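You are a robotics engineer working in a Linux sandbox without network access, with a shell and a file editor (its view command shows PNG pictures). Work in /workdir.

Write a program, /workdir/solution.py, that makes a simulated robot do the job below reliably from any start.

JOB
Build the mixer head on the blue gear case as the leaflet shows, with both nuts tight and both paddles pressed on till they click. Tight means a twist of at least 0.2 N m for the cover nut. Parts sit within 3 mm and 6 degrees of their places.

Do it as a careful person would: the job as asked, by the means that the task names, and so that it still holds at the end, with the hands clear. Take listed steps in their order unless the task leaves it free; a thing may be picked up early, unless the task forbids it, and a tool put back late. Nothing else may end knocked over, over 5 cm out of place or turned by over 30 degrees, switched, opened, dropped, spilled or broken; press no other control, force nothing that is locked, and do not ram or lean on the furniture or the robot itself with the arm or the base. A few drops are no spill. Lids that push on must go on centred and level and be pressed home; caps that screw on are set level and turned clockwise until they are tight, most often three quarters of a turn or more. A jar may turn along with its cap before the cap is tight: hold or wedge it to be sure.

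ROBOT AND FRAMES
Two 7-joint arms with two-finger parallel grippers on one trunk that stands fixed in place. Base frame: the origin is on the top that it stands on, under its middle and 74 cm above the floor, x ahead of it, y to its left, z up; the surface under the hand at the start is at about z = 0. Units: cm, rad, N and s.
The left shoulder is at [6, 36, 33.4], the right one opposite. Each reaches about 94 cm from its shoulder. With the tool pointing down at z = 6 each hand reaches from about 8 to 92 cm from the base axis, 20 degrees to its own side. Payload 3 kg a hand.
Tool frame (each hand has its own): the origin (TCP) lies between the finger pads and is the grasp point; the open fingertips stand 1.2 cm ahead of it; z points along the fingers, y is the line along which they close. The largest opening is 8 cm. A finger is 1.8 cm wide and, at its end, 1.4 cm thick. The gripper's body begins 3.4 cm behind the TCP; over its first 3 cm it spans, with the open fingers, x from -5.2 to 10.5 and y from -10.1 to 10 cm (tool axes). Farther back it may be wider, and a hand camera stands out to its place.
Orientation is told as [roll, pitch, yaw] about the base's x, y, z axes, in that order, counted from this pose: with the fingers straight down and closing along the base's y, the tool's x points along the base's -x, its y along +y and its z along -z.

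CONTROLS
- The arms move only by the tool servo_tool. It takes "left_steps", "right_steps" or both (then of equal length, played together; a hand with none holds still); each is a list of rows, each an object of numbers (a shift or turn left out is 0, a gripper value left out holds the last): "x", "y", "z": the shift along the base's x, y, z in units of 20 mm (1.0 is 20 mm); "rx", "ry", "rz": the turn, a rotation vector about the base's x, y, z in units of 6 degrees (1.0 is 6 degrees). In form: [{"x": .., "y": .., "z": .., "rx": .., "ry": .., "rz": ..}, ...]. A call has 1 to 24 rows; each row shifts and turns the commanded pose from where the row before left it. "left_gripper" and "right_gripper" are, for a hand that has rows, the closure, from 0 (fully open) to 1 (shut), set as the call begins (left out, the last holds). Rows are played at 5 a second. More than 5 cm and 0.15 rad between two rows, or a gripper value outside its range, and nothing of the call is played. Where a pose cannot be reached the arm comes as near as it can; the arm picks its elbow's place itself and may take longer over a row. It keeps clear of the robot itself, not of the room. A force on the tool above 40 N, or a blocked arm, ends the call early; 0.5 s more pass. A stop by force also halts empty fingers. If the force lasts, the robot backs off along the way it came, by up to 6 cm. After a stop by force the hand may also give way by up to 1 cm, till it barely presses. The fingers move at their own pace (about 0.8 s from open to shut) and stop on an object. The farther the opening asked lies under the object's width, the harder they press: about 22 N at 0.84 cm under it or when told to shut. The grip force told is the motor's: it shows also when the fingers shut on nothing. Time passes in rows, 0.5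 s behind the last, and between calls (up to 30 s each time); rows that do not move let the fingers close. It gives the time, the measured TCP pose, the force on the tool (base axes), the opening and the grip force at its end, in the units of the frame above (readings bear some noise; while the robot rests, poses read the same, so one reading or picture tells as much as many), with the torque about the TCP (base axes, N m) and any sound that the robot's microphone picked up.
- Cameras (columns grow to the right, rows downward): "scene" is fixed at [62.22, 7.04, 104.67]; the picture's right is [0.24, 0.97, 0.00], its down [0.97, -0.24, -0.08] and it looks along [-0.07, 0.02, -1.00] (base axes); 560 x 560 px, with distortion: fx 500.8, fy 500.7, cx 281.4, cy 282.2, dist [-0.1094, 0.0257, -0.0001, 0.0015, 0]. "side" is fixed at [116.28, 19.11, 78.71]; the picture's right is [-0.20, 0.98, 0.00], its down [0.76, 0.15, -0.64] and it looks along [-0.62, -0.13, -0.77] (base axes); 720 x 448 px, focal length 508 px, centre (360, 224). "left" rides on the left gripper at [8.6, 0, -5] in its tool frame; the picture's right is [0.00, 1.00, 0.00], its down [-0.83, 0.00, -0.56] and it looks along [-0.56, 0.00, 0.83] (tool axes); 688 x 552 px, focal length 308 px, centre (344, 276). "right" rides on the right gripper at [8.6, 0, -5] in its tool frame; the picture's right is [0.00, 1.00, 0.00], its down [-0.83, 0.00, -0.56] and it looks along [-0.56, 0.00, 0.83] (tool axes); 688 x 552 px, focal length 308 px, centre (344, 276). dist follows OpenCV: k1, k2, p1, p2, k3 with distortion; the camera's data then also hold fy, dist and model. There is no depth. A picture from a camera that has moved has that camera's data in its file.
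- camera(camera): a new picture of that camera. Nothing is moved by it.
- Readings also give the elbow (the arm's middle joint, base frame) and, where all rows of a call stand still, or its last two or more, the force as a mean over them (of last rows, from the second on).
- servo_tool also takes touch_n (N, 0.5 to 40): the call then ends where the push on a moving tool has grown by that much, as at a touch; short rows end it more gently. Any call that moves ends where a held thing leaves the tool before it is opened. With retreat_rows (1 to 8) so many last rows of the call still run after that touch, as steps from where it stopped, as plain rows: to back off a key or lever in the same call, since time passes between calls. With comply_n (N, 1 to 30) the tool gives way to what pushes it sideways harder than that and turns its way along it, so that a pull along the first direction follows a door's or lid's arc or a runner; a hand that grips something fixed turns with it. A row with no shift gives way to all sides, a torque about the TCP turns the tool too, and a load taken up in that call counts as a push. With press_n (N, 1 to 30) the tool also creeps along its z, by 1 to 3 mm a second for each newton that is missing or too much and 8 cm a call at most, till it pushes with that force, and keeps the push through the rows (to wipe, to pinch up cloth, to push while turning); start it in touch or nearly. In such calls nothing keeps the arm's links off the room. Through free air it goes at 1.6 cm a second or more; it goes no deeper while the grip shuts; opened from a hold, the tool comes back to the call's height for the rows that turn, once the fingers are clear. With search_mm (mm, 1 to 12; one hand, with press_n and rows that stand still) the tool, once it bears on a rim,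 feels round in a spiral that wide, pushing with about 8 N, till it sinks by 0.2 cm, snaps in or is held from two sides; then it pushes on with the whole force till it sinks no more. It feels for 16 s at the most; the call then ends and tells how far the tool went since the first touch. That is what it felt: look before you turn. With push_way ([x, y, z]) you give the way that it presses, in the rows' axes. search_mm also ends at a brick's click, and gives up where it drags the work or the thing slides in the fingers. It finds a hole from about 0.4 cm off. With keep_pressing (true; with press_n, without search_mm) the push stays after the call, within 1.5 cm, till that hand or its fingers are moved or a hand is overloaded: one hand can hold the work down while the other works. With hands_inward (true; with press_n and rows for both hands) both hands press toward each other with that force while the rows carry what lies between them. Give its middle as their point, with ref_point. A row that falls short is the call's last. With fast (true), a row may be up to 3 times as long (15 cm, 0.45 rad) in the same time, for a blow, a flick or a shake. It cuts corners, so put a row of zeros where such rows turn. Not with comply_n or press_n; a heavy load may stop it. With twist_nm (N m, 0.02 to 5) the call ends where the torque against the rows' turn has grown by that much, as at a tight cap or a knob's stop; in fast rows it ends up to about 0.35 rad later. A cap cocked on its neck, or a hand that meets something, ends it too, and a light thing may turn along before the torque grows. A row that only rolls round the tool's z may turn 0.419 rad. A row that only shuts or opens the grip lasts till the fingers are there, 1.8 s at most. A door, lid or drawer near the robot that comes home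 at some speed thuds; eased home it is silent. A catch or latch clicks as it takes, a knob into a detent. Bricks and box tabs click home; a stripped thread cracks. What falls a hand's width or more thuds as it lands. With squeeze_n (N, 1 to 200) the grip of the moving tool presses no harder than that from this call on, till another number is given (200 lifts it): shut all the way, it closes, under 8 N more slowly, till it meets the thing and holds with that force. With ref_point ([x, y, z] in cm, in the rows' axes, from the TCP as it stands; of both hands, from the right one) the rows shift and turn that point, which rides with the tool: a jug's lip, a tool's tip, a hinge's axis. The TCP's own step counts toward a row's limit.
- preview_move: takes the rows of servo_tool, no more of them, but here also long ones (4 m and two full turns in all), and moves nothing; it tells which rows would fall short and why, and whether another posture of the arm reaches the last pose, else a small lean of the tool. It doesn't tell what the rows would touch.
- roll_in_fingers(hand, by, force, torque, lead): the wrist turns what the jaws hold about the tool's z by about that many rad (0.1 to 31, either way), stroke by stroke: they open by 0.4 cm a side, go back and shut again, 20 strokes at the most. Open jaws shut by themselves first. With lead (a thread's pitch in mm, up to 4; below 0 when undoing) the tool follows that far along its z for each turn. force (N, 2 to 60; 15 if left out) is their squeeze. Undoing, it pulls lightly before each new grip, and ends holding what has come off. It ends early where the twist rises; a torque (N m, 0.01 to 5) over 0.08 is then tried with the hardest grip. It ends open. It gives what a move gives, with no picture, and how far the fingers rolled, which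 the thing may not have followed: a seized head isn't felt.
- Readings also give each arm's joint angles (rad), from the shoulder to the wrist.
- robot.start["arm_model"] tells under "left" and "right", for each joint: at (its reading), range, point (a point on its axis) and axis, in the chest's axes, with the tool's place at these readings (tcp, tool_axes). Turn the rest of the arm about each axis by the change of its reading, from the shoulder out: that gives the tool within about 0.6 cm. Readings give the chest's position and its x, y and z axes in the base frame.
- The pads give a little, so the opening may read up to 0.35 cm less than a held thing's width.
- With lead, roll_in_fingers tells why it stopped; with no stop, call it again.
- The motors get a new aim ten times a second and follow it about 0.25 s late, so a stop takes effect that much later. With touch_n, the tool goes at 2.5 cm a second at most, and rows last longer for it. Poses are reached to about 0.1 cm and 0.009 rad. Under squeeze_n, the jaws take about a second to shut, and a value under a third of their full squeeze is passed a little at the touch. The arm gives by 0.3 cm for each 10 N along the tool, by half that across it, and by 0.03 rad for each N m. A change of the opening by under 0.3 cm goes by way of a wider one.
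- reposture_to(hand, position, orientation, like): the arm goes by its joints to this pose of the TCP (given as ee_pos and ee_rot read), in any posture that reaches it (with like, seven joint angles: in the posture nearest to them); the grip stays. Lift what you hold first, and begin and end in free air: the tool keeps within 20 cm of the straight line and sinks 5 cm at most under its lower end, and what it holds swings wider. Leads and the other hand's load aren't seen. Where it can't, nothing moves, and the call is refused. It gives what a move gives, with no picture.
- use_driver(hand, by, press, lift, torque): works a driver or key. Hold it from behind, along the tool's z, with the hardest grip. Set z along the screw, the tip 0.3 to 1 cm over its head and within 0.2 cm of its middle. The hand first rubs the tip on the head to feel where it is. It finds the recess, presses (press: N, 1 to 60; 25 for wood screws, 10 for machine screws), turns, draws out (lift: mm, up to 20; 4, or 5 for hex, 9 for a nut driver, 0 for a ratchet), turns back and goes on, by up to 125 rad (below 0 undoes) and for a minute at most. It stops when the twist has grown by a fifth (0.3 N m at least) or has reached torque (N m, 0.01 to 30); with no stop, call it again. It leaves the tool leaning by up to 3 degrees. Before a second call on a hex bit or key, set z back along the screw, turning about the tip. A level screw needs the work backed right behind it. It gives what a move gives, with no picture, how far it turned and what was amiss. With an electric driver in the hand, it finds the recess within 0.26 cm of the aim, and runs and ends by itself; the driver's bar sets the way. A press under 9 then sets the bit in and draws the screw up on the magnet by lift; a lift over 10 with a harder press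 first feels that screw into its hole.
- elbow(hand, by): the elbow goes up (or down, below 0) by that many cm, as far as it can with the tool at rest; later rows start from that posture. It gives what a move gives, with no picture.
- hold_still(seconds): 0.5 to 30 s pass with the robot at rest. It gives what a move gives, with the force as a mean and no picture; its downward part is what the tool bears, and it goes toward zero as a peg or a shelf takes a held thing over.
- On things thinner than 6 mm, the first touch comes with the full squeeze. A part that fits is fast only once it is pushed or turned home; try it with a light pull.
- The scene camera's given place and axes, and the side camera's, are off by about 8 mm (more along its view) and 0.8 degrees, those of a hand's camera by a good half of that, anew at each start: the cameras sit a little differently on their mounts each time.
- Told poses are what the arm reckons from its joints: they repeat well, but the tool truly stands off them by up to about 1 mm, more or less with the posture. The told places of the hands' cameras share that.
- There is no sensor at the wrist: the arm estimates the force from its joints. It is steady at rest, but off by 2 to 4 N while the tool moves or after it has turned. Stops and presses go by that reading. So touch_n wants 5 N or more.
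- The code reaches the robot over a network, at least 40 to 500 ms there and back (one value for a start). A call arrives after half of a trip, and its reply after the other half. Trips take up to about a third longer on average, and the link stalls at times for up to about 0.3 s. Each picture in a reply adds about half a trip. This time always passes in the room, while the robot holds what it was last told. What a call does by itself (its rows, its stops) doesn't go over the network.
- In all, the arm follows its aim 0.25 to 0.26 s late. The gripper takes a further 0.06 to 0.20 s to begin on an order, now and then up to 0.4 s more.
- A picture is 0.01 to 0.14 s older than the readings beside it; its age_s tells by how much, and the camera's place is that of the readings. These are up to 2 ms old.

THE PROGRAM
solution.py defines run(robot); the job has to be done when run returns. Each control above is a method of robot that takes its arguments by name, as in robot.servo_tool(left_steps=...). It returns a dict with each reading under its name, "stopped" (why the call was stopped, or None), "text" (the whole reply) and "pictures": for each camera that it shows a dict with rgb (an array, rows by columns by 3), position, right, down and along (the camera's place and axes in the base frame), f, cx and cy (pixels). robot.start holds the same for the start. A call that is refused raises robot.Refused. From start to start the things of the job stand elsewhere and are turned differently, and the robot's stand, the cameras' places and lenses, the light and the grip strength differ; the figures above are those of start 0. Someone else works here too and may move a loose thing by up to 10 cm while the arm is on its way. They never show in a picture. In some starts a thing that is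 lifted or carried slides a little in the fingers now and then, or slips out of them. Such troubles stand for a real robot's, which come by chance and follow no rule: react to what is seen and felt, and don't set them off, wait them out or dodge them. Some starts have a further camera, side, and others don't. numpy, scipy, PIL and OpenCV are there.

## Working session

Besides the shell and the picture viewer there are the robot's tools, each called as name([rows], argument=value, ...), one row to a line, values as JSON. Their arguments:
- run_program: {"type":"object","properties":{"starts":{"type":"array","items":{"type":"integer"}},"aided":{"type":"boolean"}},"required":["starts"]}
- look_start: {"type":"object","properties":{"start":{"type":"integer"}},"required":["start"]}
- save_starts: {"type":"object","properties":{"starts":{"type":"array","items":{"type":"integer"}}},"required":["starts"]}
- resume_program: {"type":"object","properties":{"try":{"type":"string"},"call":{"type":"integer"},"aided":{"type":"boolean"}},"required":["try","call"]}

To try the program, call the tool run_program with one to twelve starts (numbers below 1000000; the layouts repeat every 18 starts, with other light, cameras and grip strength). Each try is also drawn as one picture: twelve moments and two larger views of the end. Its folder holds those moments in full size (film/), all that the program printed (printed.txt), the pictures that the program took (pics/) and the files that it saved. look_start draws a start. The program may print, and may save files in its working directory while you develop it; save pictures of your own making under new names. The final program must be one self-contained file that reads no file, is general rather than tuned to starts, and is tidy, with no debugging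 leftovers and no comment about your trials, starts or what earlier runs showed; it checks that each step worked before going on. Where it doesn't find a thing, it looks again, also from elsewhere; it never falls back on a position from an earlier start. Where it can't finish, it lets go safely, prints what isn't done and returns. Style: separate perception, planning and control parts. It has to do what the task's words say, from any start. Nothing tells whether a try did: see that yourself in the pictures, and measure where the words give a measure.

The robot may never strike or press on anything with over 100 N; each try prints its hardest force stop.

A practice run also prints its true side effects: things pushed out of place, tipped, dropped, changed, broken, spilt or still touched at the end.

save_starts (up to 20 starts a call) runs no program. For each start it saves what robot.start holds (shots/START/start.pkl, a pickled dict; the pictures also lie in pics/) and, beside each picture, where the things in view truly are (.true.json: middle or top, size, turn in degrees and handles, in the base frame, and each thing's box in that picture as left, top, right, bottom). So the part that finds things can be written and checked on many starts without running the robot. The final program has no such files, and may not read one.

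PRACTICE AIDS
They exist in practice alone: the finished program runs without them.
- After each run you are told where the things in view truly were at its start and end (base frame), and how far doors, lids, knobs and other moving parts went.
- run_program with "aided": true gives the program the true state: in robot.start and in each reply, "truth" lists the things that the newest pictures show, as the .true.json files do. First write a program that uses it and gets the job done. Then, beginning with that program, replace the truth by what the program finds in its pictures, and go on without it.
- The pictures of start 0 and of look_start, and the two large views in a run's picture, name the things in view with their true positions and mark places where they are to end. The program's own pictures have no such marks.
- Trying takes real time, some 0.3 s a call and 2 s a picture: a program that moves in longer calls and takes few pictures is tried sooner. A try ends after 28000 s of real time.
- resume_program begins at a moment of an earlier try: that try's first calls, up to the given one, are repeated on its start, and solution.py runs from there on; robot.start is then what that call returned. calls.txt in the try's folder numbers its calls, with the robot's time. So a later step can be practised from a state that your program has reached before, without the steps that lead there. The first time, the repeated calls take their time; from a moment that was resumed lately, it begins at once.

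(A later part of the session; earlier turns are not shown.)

```bash
cd /workdir && cat src/30_edges.py && cat dev/base1.py
```

```text
# ======================================================================================================================
# Perception
# ======================================================================================================================

@dataclass
class Outline:
    """The visible edges of a shape in one view: points and tangents on the shape, pixels and normals in the picture."""
    points: np.ndarray
    tangents: np.ndarray
    pixels: np.ndarray
    normals: np.ndarray


class View:
    """A picture, freed of distortion, with the pose of its camera."""
    DIRECTIONS = 8

    def __init__(self, picture):
        self.rgb = np.ascontiguousarray(picture["rgb"][..., :3])
        self.focal = np.array([picture["f"], picture.get("fy", picture["f"])], float)
        self.centre = np.array([picture["cx"], picture["cy"]]) - 0.5
        self.size = np.array(self.rgb.shape[1::-1])
        if np.any(picture.get("dist", 0)):
            matrix = np.array([[self.focal[0], 0, self.centre[0]], [0, self.focal[1], self.centre[1]], [0, 0, 1]])
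            self.rgb = cv2.undistort(self.rgb, matrix, np.asarray(picture["dist"], float))
        axes = np.column_stack([picture["right"], picture["down"], picture["along"]])
        self.told = self.pose = make_pose(picture["position"], Rotation.from_matrix(axes).as_matrix())
        self.covered = np.zeros(self.rgb.shape[:2], bool)
        self.tool = self.opening = None
        self._responses = {}

    @property
    def eye(self):
        return self.pose[:3, 3]

    @cached_property
    def tones(self):
        """The colours on a scale on which edges in the dark count about as much as edges in the light."""
        return cv2.GaussianBlur(20 * np.sqrt(self.rgb.astype(np.float32) + 8), (0, 0), 0.6)

    def gradients(self):
        return [cv2.Sobel(self.tones, cv2.CV_32F, dx, 1 - dx, scale=1 / 8) for dx in (1, 0)]

    @cached_property
    def faint(self):
        """The contrast of an edge that just stands out from the grain."""
        across, down = (g[::3, ::3] for g in self.gradients())
        return max(2.0, 2.8 * float(np.percentile(np.sqrt(np.mean(across ** 2 + down ** 2, -1)), 40)))

    def responses(self, slack):
        """For each edge direction, a map from 0 to 255 of how clearly such an edge passes within `slack` pixels."""
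        if slack and slack not in self._responses:
            kernel = cv2.getStructuringElement(cv2.MORPH_ELLIPSE, (2 * slack + 1,) * 2)
            self._responses[slack] = np.array([cv2.dilate(layer, kernel) for layer in self.responses(0)])
        elif slack not in self._responses:
            across, down = self.gradients()
            mean = np.full((1, 3), 1 / 3, np.float32)
            xx, xy, yy = (cv2.transform(m, mean) for m in (across * across, across * down, down * down))
            layers = []
            for c, s, _ in heading(np.arange(self.DIRECTIONS) * np.pi / self.DIRECTIONS).tolist():
                energy = np.maximum(c * c * xx + 2 * c * s * xy + s * s * yy, 0)
                layers.append(255 * energy / (energy + 4 * np.maximum(xx + yy - energy, 0) + self.faint ** 2))
            self._responses[0] = np.array(layers).astype(np.uint8)
        return self._responses[slack]

    def to_pixels(self, in_camera):
        return in_camera[..., :2] / np.maximum(in_camera[..., 2:], 0.1) * self.focal + self.centre

    def project(self, points):
        return self.to_pixels(apply(inverse(self.pose), points))

    def on_level(self, pixels, height):
        """Where the rays through these pixels meet the level plane at that height."""
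        flat = (np.asarray(pixels, float) - self.centre) / self.focal
        rays = flat @ self.pose[:3, :2].T + self.pose[:3, 2]
        return self.eye + rays * (height - self.eye[2]) / np.minimum(rays[..., 2:], -1e-3)

    def index(self, pixels):
        whole = np.clip(pixels + 0.5, 0, self.size - 1).astype(np.int32)
        return whole[..., 1], whole[..., 0]

    def shows(self, pixels):
        return np.all((pixels > 2) & (pixels < self.size - 3), -1) & ~self.covered[self.index(pixels)]

    def outline(self, shape, in_camera, spacing=2.0, screens=()):
        """The shape's edges, `spacing` pixels apart, that none of the (shape, pose) screens hide."""
        eye = inverse(in_camera)[:3, 3]
        points, tangents = shape.visible_edges(eye, spacing * norm(eye - shape.middle) / self.focal[0])
        pixels = self.to_pixels(apply(in_camera, points))
        seen = self.shows(pixels)
        for screen, pose in screens:
            to_screen = inverse(pose) @ self.pose
            seen[seen] = ~screen.hides(apply(to_screen @ in_camera, points[seen]), to_screen[:3, 3])
        points, tangents, pixels = points[seen], tangents[seen], pixels[seen]
        ways = unit(self.to_pixels(apply(in_camera, points + 0.01 * tangents)) - pixels)
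        return Outline(points, tangents, pixels, ways[:, ::-1] * (1, -1))

    def nearest_edges(self, outline, reach):
        """For each point of the outline, the offset along its normal of the likeliest edge, and how clear that is."""
        if not len(outline.pixels):
            return np.zeros(0), np.zeros(0)
        offsets = np.arange(-reach - 1, reach + 1.1, 0.5)
        taps = (outline.pixels[:, None, None] + offsets[:, None] * outline.normals[:, None, None]
                + np.array([-1, 0, 1])[:, None, None] * (outline.normals[:, ::-1] * (1, -1))[:, None, None])
        samples = cv2.remap(self.tones, taps.reshape(len(taps), -1, 2).astype(np.float32), None, cv2.INTER_LINEAR,
                            borderMode=cv2.BORDER_REPLICATE).reshape(*taps.shape[:3], 3)
        profile = samples.mean(1)
        across = np.mean((profile[:, 2:] - profile[:, :-2]) ** 2, -1)
        sideways = np.mean((samples[:, 2, 2:-2] - samples[:, 0, 2:-2]) ** 2, -1) / 4
        before, here, after = np.sqrt([across[:, :-2], across[:, 1:-1], across[:, 2:]])
        clear = ((here > before) & (here >= after)) * here ** 2 / (here ** 2 + 4 * sideways + self.faint ** 2)
        merit = clear * np.sqrt(here) * np.exp(-(offsets[2:-2] / reach) ** 2 * 1.5)
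        best = np.arange(len(merit)), merit.argmax(1)
        bend = np.maximum(2 * here[best] - before[best] - after[best], 1e-6)
        return offsets[2:-2][best[1]] + np.clip(0.25 * (after[best] - before[best]) / bend, -0.5, 0.5), clear[best]


def adjust(terms, doubts, reaches, start=None):
    """Finds the parameters that lay model edges on picture edges.

    Each term is (view, shape, function from the parameters to the shape's pose in that camera, screens). The doubts
    tell how far from zero each parameter is expected to lie; the reaches, how far edges are sought in each round.
    """
    doubts = np.asarray(doubts, float)
    free = np.flatnonzero(doubts)
    values = np.zeros(len(doubts)) if start is None else np.array(start, float)
    for reach in reaches:
        slopes, offsets, clarity = [], [], []
        for view, shape, pose_of, screens in terms:
            outline = view.outline(shape, pose_of(values), 2.0 if reach < 3 else 3.5, screens)
            found = view.nearest_edges(outline, reach)
            nudged = [view.to_pixels(apply(pose_of(values + 1e-5 * step), outline.points))
                      for step in np.eye(len(values))[free]]
            slopes.append(np.sum((np.array(nudged) - outline.pixels) * outline.normals, -1).T / 1e-5)
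            offsets.append(found[0])
            clarity.append(found[1])
        slopes, offsets, clarity = np.vstack(slopes), np.concatenate(offsets), np.concatenate(clarity)
        step = np.zeros(len(free))
        for scale in (0.6 * reach, 0.4 * reach, 0.3 * reach, 0.3 * reach):
            weights = 0.2 * clarity ** 2 / (1 + ((offsets - slopes @ step) / scale) ** 2) ** 2
            step = np.linalg.solve((slopes.T * weights) @ slopes + np.diag(doubts[free] ** -2),
                                   (slopes.T * weights) @ offsets - values[free] / doubts[free] ** 2)
        values[free] += step
    return values


def refine(shape, pose, views, doubts, reaches=(5, 3, 2, 1.5, 1.5), screens=(), frame=None):
    """Improves a pose by shifts along and turns about the axes of `frame` (the base's, at the shape, by default)."""
    frame = make_pose(pose[:3, 3]) if frame is None else frame
    in_frame = inverse(frame) @ pose

    def placer(before):
        return lambda values: before @ make_pose(values[:3], rotation(values[3:])) @ in_frame

    terms = [(view, shape, placer(inverse(view.pose) @ frame), screens) for view in views]
    return placer(frame)(adjust(terms, doubts, reaches))


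def support(shape, pose, views, screens=()):
    """The share of the shape's visible edges that the pictures bear out."""
    shares = [np.zeros(1)]
    for view in views:
        offsets, clarity = view.nearest_edges(view.outline(shape, inverse(view.pose) @ pose, 2.0, screens), 1.5)
        shares.append(clarity * np.exp(-0.5 * offsets ** 2))
    return float(np.concatenate(shares).mean())

np.set_printoptions(suppress=True,precision=2,linewidth=200)
import pickle
R0=np.diag([-1.,1,-1])
MOUNT=make_pose([0.165,-0.019,0.652],rotation([-0.0058,-0.0027,0.0043]))
def tool(x,y,z,yaw): return make_pose((x,y,z),rotation(yaw*Z)@R0)
KNOWN=None
class B:
    def __init__(s,r,h='left'): s.r=r; s.last=r.start; s.h=h; s.D=[]; s.cmd=s.T; s.keys=set(k for k in r.start if k.startswith(('left','right','chest','clock')))
    def call(s,n,tag='',**k):
        o=getattr(s.r,n)(**k); s.last=o; h=s.h
        extra=[l[:110] for l in o['text'].split('\n') if l.split(':')[0] not in s.keys and 'joints allow' not in l and 'mean force' not in l]
        if tag or extra: print(f"{o['clock']:.0f} {tag}",o[h+'_ee_pos'],o[h+'_ee_rot'],'F',o[h+'_contact_force'],o[h+'_moment'][2],'w',o[h+'_gripper_width'],o[h+'_grip_force'],*extra)
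        return o
    @property
    def T(s): return make_pose(s.last[s.h+'_ee_pos'],Rotation.from_euler('xyz',s.last[s.h+'_ee_rot']).as_matrix()@R0)
    def rel(s,d=(0,0,0),w=(0,0,0),grip=None,step=4.,turn=.14,hold=0,tag='',**k):
        d=np.array(d,float);w=np.array(w,float)
        n=max(1,int(np.ceil(max(norm(d)/step,norm(w)/turn))))
        rows=[dict(zip(('x','y','z','rx','ry','rz'),map(float,np.r_[d/n/2,np.degrees(w)/n/6])))]*n+[{}]*hold
        if grip is not None: k[s.h+'_gripper']=1-grip/8
        while rows:
            o=s.call('servo_tool',tag,**{s.h+'_steps':rows[:24]},**k); rows=rows[24:]
            if o['stopped']: break
        s.cmd=moved(s.cmd,d,w)
        if 'press_n' in k or 'comply_n' in k: s.cmd=s.T
        elif o['stopped']:
            e,r=difference(s.cmd,s.T); s.cmd=moved(s.cmd,unit(d)*(unit(d)@e),unit(w)*(unit(w)@r))
        return o
    def move(s,T,**k): return s.rel(*difference(s.cmd,T),**k)
    def fine(s,T,n=1):
        for i in range(n):
            s.move(T); d,w=difference(s.T,T); 
            if norm(d)<.03 and norm(w)<.005: break
        print('   fine',i,d*10,w*1000)
    def view(s,tag):
        p=s.r.camera(camera=s.h)['pictures'][s.h]; v=View(p); v.pose=v.told@MOUNT; v.tool=s.T; v.opening=s.last[s.h+'_gripper_width']
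        s.D.append((tag,s.h,p,{k:x for k,x in s.last.items() if k not in('pictures','text')}))
        w=v.opening/2
        v.screens=[(Shape(block(-.9,.9,w,w+1.5,-3.5,1.1),block(-.9,.9,-w-1.5,-w,-3.5,1.1)),v.tool)]
        return v
    def truth(s,name,near):
        o=s.r.camera(camera='side') if not any(t['name']==name for t in s.last['truth']) else s.last
        t=min([t for t in o['truth'] if t['name']==name] or [dict(centre=[0,0,0],yaw=0,tilt=0,foot_top_z=0)],key=lambda t:norm(np.array(t['centre'][:2])-near[:2])); print('   truth',name,t['centre'],t['yaw'],t['tilt'],t['foot_top_z']); return t
    def pick(s,name,sh,P,gz,yaw,width,off=(0,0),squeeze=200):
        o=np.array([*off,0])
        s.move(moved(s.cmd,[0,0,max(0,17-s.T[2,3])]))
        s.move(tool(*(P[:3,3]+o)[:2],17,yaw),grip=8); s.rel(); s.cmd=s.T
        s.move(tool(*(P[:3,3]+o)[:2],P[2,3]+sh.height+2.5,yaw))
        v=s.view(name+' pre'); P=refine(sh,P,[v],[.3,.3,0,0,0,.1],screens=v.screens); print('   seen',P[:3,3],np.degrees(yaw_of(P)))
        s.move(tool(*(P[:3,3]+o)[:2],P[2,3]+sh.height+1.5,yaw),grip=width+1.2,hold=2)
        s.fine(tool(*(P[:3,3]+o)[:2],P[2,3]+gz,yaw))
        s.rel(grip=0,hold=3,tag='grip',squeeze_n=squeeze)
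        H=inverse(s.T)@P; print('   plan',H[:3,3])
        s.held(name+' gripped',sh,H); s.rel([0,0,3],step=1.5,tag='lift')
        s.held(name+' held',sh,H); return H
    def held(s,tag,sh,H):
        v=s.view(tag); P=refine(sh,v.tool@H,[v],[.2,.1,.1,.03,.05,.1],screens=v.screens,frame=v.tool); H=inverse(v.tool)@P
        print('   held',H[:3,3],'axis',H[:2,2]*1000,'sup',round(support(sh,P,[v],v.screens),2)); return H,v
    def hover(s,name,sh,H,goal,yaw,hz,C,sym=True,others=(),high=14):
        s.move(moved(s.cmd,[0,0,high-s.T[2,3]]))
        s.move(tool(*(goal@inverse(H))[:2,3],high,yaw) if not sym else tool(*goal[:2,3],high,yaw))
        if sym: goal=upright(*goal[:3,3],yaw_of(s.T@H))
        s.move(moved(goal,[0,0,hz])@inverse(H))
        _,v=s.held(name+' hover',sh,H)
        C2=refine(CASE,C,[v],[.2,.2,.1,0,0,.01],(3,2,1.5,1.5),screens=v.screens+[(sh,v.tool@H)]+list(others)); print('   case',C2[:3,3])
        goal=C2@inverse(C)@goal
        s.fine(moved(goal,[0,0,hz])@inverse(H)); print('   seat tool at',(goal@inverse(H))[:3,3])
        return H,goal
C=upright(59.08,-1.99)
```

```bash
cd /workdir && cat truth.py ds.py mont.py dev/meas.py && ls shots/0 shots/0/pics && cat shots/0/pics/*scene*.true.json | head -c 3000
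```

```text
import json,glob
def truth(s):
    T={}
    for f in sorted(glob.glob(f'/workdir/shots/{s}/pics/*.true.json')):
        for t in json.load(open(f))['things']:
            T[(t['name'],tuple(t.get('centre',t.get('top',[]))))]=t
    return sorted(T.values(),key=lambda t:t['name'])
if __name__=='__main__':
    for s in range(18):
        print(s,'; '.join(f"{t['name'].split()[-1] if 'gear' not in t['name'] else t['name'][:6]} {t['centre'][0]:.0f},{t['centre'][1]:.0f}" + (f" y{t['yaw']:.0f} {t['size']}" if t['name']=='leaflet' else '') for t in truth(s)))
    S={}
    for s in range(18):
        for t in truth(s): S.setdefault(t['name'],set()).add((tuple(t['size']),t['tilt'],tuple(t['foot_top_z'])))
    for k,v in S.items(): print(k,v)
import pickle,numpy as np,cv2
D=pickle.load(open('/workdir/runs/003_start0/data.pkl','rb'))
def tiles(ims,cols):
    ims=list(ims)
    h=max(i.shape[0] for i in ims); w=max(i.shape[1] for i in ims)
    ims=[cv2.copyMakeBorder(i,0,h-i.shape[0],0,w-i.shape[1],cv2.BORDER_CONSTANT) for i in ims]
    while len(ims)%cols: ims.append(ims[0]*0)
    return np.vstack([np.hstack(ims[i:i+cols]) for i in range(0,len(ims),cols)])
import sys,cv2,numpy as np
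# mont.py out cols scale [rot] files...
out=sys.argv[1]; cols=int(sys.argv[2]); sc=float(sys.argv[3]); fs=sys.argv[4:]
r=False; crop=None
if fs[0]=='rot': r=True; fs=fs[1:]
if fs[0].startswith('crop='): crop=list(map(int,fs[0][5:].split(','))); fs=fs[1:]
ims=[]
for f in fs:
    im=cv2.imread(f)
    if crop: im=im[crop[1]:crop[3],crop[0]:crop[2]]
    if r: im=im[::-1,::-1]
    if ims: im=cv2.resize(im,ims[0].shape[1::-1],interpolation=cv2.INTER_CUBIC if sc>1 else cv2.INTER_AREA)
    else: im=cv2.resize(im,None,fx=sc,fy=sc,interpolation=cv2.INTER_CUBIC if sc>1 else cv2.INTER_AREA)
    im=im.copy(); cv2.putText(im,f.split('/')[-1][:-4],(4,14),0,.5,(0,0,255),1)
    ims.append(im)
while len(ims)%cols: ims.append(ims[0]*0)
cv2.imwrite(out,np.vstack([np.hstack(ims[i:i+cols]) for i in range(0,len(ims),cols)]))
import sys; sys.path.insert(0,'/workdir')
exec(''.join(open('/workdir/src/'+f).read() for f in ('00_head.py','10_geometry.py','30_edges.py')))
from ds import *
np.set_printoptions(suppress=True,precision=3,linewidth=160)
V={}
for tag,h,p,rd in D:
    v=View(p); v.rd=rd; V.setdefault(tag,[]).append(v)
    if h=='left':
        v.tool=make_pose(rd['left_ee_pos'],Rotation.from_euler('xyz',rd['left_ee_rot']).as_matrix()@np.diag([-1.,1,-1]))
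        if tag!='finger':
            v.covered[378:,:220]=True; v.covered[378:,465:]=True
def draw(v,items,s=4,pad=12,screens=()):
    os_=[v.outline(sh,inverse(v.pose)@T,1.5,screens) for sh,T in items]
    px=np.vstack([o.pixels for o in os_])
    lo=np.maximum(px.min(0).astype(int)-pad,0); hi=np.minimum(px.max(0).astype(int)+pad,v.size)
    im=v.rgb[lo[1]:hi[1],lo[0]:hi[0],::-1]
    im=(255*(im/255.)**.7).astype(np.uint8)
    im=cv2.resize(im,None,fx=s,fy=s,interpolation=cv2.INTER_CUBIC)
    for p in px:
        q=((p-lo+.5)*s-.5).round().astype(int); im[q[1]:q[1]+1,q[0]:q[0]+1]=(0,0,255); cv2.circle(im,tuple(map(int,q)),1,(0,0,255),-1) if s>=5 else 0
    return im[::-1,::-1]
def fitdims(make,d0,pose,views,doubts,reaches=(6,4,3,2,2,1.5,1.5,1.5),sig=.3):
    d=np.array(d0,float); d0=d.copy()
    for reach in reaches:
        A=[];b=[];w=[]
        sh=make(d); alts=[make(d+1e-6*e) for e in np.eye(len(d))]
        for v in views:
            C=inverse(v.pose)@pose; eye=inverse(C)[:3,3]; sp=.0913
            P,Tn=sh.edges(eye,sp); px=v.to_pixels(apply(C,P)); ok=~sh.hides(P,eye)&v.shows(px)
            n=unit(v.to_pixels(apply(C,P+.01*Tn))-px)[:,::-1]*(1,-1)
            off,cl=v.nearest_edges(Outline(P[ok],Tn[ok],px[ok],n[ok]),reach)
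            J=[]
            try:
                for a in alts: J.append(np.sum((v.to_pixels(apply(C,a.edges(eye,sp)[0]))-px)*n,1)[ok]/1e-6)
            except ValueError: continue
            for e in np.eye(6): J.append(np.sum((v.project(apply(moved(pose,e[:3]*1e-6,e[3:]*1e-6),P))-px)*n,1)[ok]/1e-6)
            A.append(np.array(J).T);b.append(off);w.append(cl)
        A=np.vstack(A);b=np.concatenate(b);cl=np.concatenate(w); st=np.zeros(A.shape[1])
        s=np.r_[np.ones(len(d))*sig,np.maximum(doubts,1e-7)]
        for sc in (.6,.4,.3,.3):
            w=.2*cl**2/(1+((b-A@st)/(sc*reach))**2)**2
            st=np.linalg.solve((A.T*w)@A+np.diag(s**-2.),(A.T*w)@b-np.r_[(d-d0)/sig**2,np.zeros(6)])
        d+=st[:len(d)]; pose=moved(pose,st[-6:-3],st[-3:])
    print('dims',d,'pos',pose[:3,3],'yaw',np.degrees(yaw_of(pose)).round(1),'support',[round(support(make(d),pose,[v]),2) for v in views])
    return d,pose
def circle(x,y,r,n=48): return np.array([x,y])+r*heading(np.arange(n)*TURN/n)[:,:2]
def setmount(m):
    for k,vs in V.items():
        if k not in('hand','scene'):
            for v in vs: v.pose=v.told@make_pose(m[:3],rotation(m[3:6]))
shots/0:
pics
start.pkl

shots/0/pics:
000_left.json
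000_left.png
000_left.true.json
000_right.json
000_right.png
000_right.true.json
000_scene.json
000_scene.png
000_scene.true.json
000_side.json
000_side.png
000_side.true.json
{"time_s": 0.0, "things": [{"name": "sun gear", "centre": [56.6, 16.8, 1.8], "size": [3.5, 3.5, 3.6], "yaw": 18.0, "tilt": 0, "foot_top_z": [0.0, 3.7], "box": [310, 274, 327, 287]}, {"name": "bronze bush", "centre": [63.0, 18.4, 0.8], "size": [2.2, 2.2, 1.5], "yaw": -138.0, "tilt": 0, "foot_top_z": [0.0, 1.5], "box": [327, 310, 338, 317]}, {"name": "planet gear", "centre": [77.1, 25.8, 2.8], "size": [3.5, 3.5, 5.5], "yaw": -145.0, "tilt": 0, "foot_top_z": [0.0, 5.5], "box": [374, 361, 393, 379]}, {"name": "shaft seal", "centre": [36.0, 8.5, 0.5], "size": [2.5, 2.5, 0.9], "yaw": -81.0, "tilt": 0, "foot_top_z": [0.0, 0.9], "box": [252, 191, 263, 204]}, {"name": "bronze bush", "centre": [67.7, 17.6, 0.8], "size": [2.2, 2.2, 1.5], "yaw": 46.0, "tilt": 0, "foot_top_z": [0.0, 1.5], "box": [329, 330, 340, 340]}, {"name": "planet gear", "centre": [81.1, 17.3, 2.8], "size": [3.5, 3.5, 5.5], "yaw": 110.0, "tilt": 0, "foot_top_z": [0.0, 5.5], "box": [340, 389, 357, 407]}, {"name": "shaft seal", "centre": [54.0, -17.9, 0.5], "size": [2.5, 2.5, 0.9], "yaw": -88.0, "tilt": 0, "foot_top_z": [0.0, 0.9], "box": [148, 303, 161, 315]}, {"name": "sealing ring", "centre": [80.6, 3.0, 0.4], "size": [13.2, 13.2, 0.8], "yaw": -19.0, "tilt": 0, "foot_top_z": [0.0, 0.8], "box": [248, 379, 311, 444]}, {"name": "gear cover", "centre": [39.8, -3.3, 1.1], "size": [13.2, 13.2, 2.2], "yaw": 180.0, "tilt": 0, "foot_top_z": [0.0, 2.2], "box": [176, 196, 239, 259]}, {"name": "cover nut", "centre": [54.1, 7.6, 0.9], "size": [2.3, 2.3, 1.8], "yaw": -131.0, "tilt": 0, "foot_top_z": [0.0, 1.8], "box": [267, 275, 279, 287]}, {"name": "mixing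 paddle", "centre": [24.5, 13.8, 3.6], "size": [4.6, 2.3, 7.2], "yaw": -143.0, "tilt": 0, "foot_top_z": [0.0, 7.2], "box": [260, 123, 279, 147]}, {"name": "cover nut", "centre": [31.4, -17.6, 0.9], "size": [2.3, 2.3, 1.8], "yaw": 167.0, "tilt": 0, "foot_top_z": [0.0, 1.8], "box": [127, 198, 139, 210]}, {"name": "mixing paddle", "centre": [25.6, -2.3, 3.6], "size": [4.6, 2.3, 7.2], "yaw": -2.0, "tilt": 0, "foot_top_z": [0.0, 7.2], "box": [190, 142, 204, 170]}, {"name": "leaflet", "centre": [63.6, -31.6, 13.3], "size": [42.0, 19.3, 26.5], "yaw": 180.0, "tilt": 0, "foot_top_z": [0.0, 26.5], "box": [1, 260, 168, 524]}]}
```

View /workdir/start0/pics/000_scene.png

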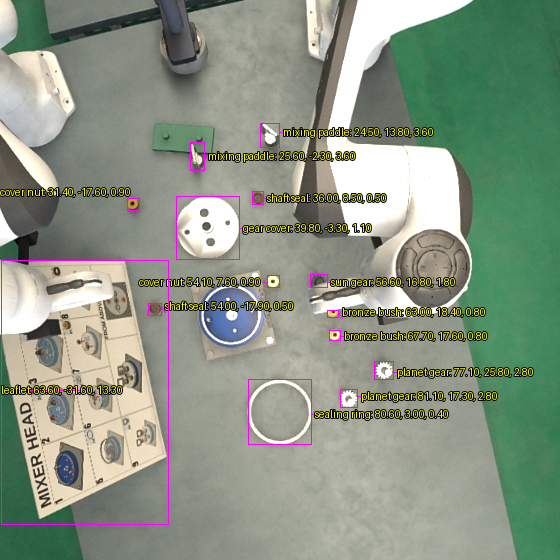

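View /workdir/start0/pics/000_side.png

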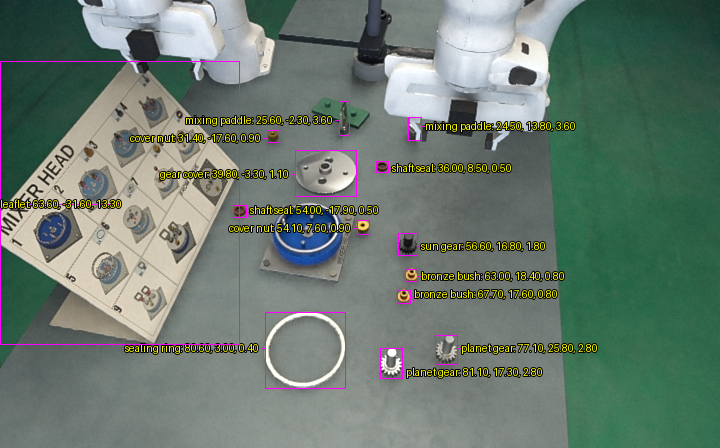

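```bash
cd /workdir && python3 truth.py | head -18 && ls v | head -80 && python3 mont.py v/all_scene_a.png 3 1 $(for s in 1 2 3 4 5 6 7 8 9; do echo shots/$s/pics/000_scene.png; done) && python3 mont.py v/all_scene_b.png 3 1 $(for s in 10 11 12 13 14 15 16 17; do echo shots/$s/pics/000_scene.png; done)
```

```text
0 bush 63,18; bush 68,18; nut 54,8; nut 31,-18; gear c 40,-3; leaflet 64,-32 y180 [42.0, 19.3, 26.5]; paddle 24,14; paddle 26,-2; planet 77,26; planet 81,17; ring 81,3; seal 36,8; seal 54,-18; sun ge 57,17
1 bush 68,-18; bush 44,12; nut 31,6; nut 30,23; gear c 26,-8; leaflet 54,-33 y-179 [42.0, 19.3, 26.5]; paddle 22,13; paddle 38,8; planet 78,-5; planet 77,2; ring 62,14; seal 11,12; seal 2,-8; sun ge 85,10
2 bush 20,-24; bush 20,2; nut 66,-10; nut 56,15; gear c 59,4; leaflet 44,29 y3 [42.0, 19.3, 26.5]; paddle 53,-10; paddle 48,-17; holder 76,0; planet 8,-7; planet 21,-4; ring 8,20; seal 68,-20; seal 57,-13; sun ge 30,-6
3 bush 25,-16; bush 24,-25; nut 72,-27; nut 62,-44; gear c 59,-21; leaflet 63,2 y-46 [42.0, 19.3, 26.5]; paddle 51,-50; paddle 57,-28; holder 49,-40; planet 27,-4; planet 33,5; ring 32,25; seal 16,-16; seal 50,-5; sun ge 10,10
4 bush 49,19; bush 71,-6; nut 50,6; nut 28,-1; gear c 41,-8; leaflet 49,-27 y179 [42.0, 19.3, 26.5]; paddle 16,11; paddle 21,5; planet 93,18; planet 69,14; ring 84,-26; seal 38,21; seal 28,-11; sun ge 81,3
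5 bush 41,-12; bush 22,-16; nut 39,-17; nut 65,-16; gear c 63,3; leaflet 49,31 y-5 [42.0, 19.3, 26.5]; paddle 86,5; paddle 57,-11; holder 81,0; planet 8,-5; planet 25,-10; ring 16,14; seal 75,-12; seal 47,-17; sun ge 32,-11
6 bush 62,12; bush 57,14; nut 30,19; nut 37,4; gear c 26,-13; leaflet 51,-33 y179 [42.0, 19.3, 26.5]; paddle 8,-17; paddle 28,6; planet 82,18; planet 72,6; ring 84,-1; seal 38,-16; seal 62,4; sun ge 54,-15
7 bush 34,9; bush 42,15; nut 53,-9; nut 68,-2; gear c 68,11; leaflet 55,33 y0 [42.0, 19.3, 26.5]; paddle 55,-16; paddle 78,-16; planet 44,-25; planet 32,-5; ring 18,11; seal 68,-22; seal 61,-16; sun ge 48,-14
8 bush 25,6; bush 46,-10; nut 67,-20; nut 58,-17; gear c 59,6; leaflet 47,29 y2 [42.0, 19.3, 26.5]; paddle 77,9; paddle 66,-4; holder 76,-8; planet 20,-6; planet 29,14; ring 16,19; seal 60,-6; seal 82,3; sun ge 7,-11
9 bush 35,-6; bush 21,-12; nut 77,-14; nut 48,-12; gear c 68,4; leaflet 48,32 y-2 [42.0, 19.3, 26.5]; paddle 86,22; paddle 65,-7; holder 84,13; planet 36,-1; planet 36,-13; ring 17,12; seal 51,14; seal 57,-10; sun ge 40,16
10 bush 62,-12; bush 41,-8; nut 84,16; nut 79,12; gear c 66,8; leaflet 56,31 y0 [42.0, 19.3, 26.5]; paddle 84,-12; paddle 48,-10; planet 12,-12; planet 29,-2; ring 21,12; seal 75,-5; seal 74,-14; sun ge 45,-17
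11 bush 40,-9; bush 8,-9; nut 56,18; nut 83,-12; gear c 70,10; leaflet 60,33 y-1 [42.0, 19.3, 26.5]; paddle 68,-13; paddle 82,11; planet 9,-3; planet 33,-15; ring 24,12; seal 38,4; seal 56,-16; sun ge 24,-12
12 bush 37,6; bush 14,-0; nut 72,-15; nut 43,12; gear c 66,5; leaflet 63,30 y-10 [42.0, 19.3, 26.5]; paddle 90,10; paddle 75,-8; planet 23,11; planet 24,-15; ring 39,-11; seal 90,-11; seal 58,-16; sun ge 35,21
13 bush 42,-12; bush 27,9; nut 57,-22; nut 48,17; gear c 60,6; leaflet 45,31 y-3 [42.0, 19.3, 26.5]; paddle 54,-12; paddle 83,8; planet 47,-18; planet 24,2; ring 10,13; seal 42,16; seal 72,-24; sun ge 17,0
14 bush 31,-8; bush 4,-9; nut 49,-18; nut 71,16; gear c 59,8; leaflet 42,33 y1 [42.0, 19.3, 26.5]; paddle 68,-14; paddle 83,-4; holder 75,-1; planet 23,-0; planet 21,-6; ring 19,13; seal 51,-8; seal 43,-17; sun ge 32,20
15 bush 10,-12; bush 31,-15; nut 42,18; nut 82,-6; gear c 60,7; leaflet 39,32 y3 [42.0, 19.3, 26.5]; paddle 64,-10; paddle 74,13; holder 76,0; planet 28,10; planet 8,-4; ring 7,21; seal 50,-19; seal 41,-18; sun ge 11,-21
16 bush 51,14; bush 47,-14; nut 63,15; nut 69,-2; gear c 71,-13; leaflet 52,31 y2 [42.0, 19.3, 26.5]; paddle 85,8; paddle 73,16; planet 42,-2; planet 24,-15; ring 20,-3; seal 83,-17; seal 85,-23; sun ge 56,-13
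17 bush 79,10; bush 76,17; nut 48,8; nut 54,13; gear c 41,-8; leaflet 54,-31 y177 [42.0, 19.3, 26.5]; paddle 24,13; paddle 39,8; planet 75,2; planet 67,-16; ring 87,-8; seal 31,10; seal 15,6; sun ge 88,6
a.png
b.png
c.png
scenes0.png
scenes1.png
scenes2.png
sides.png
```

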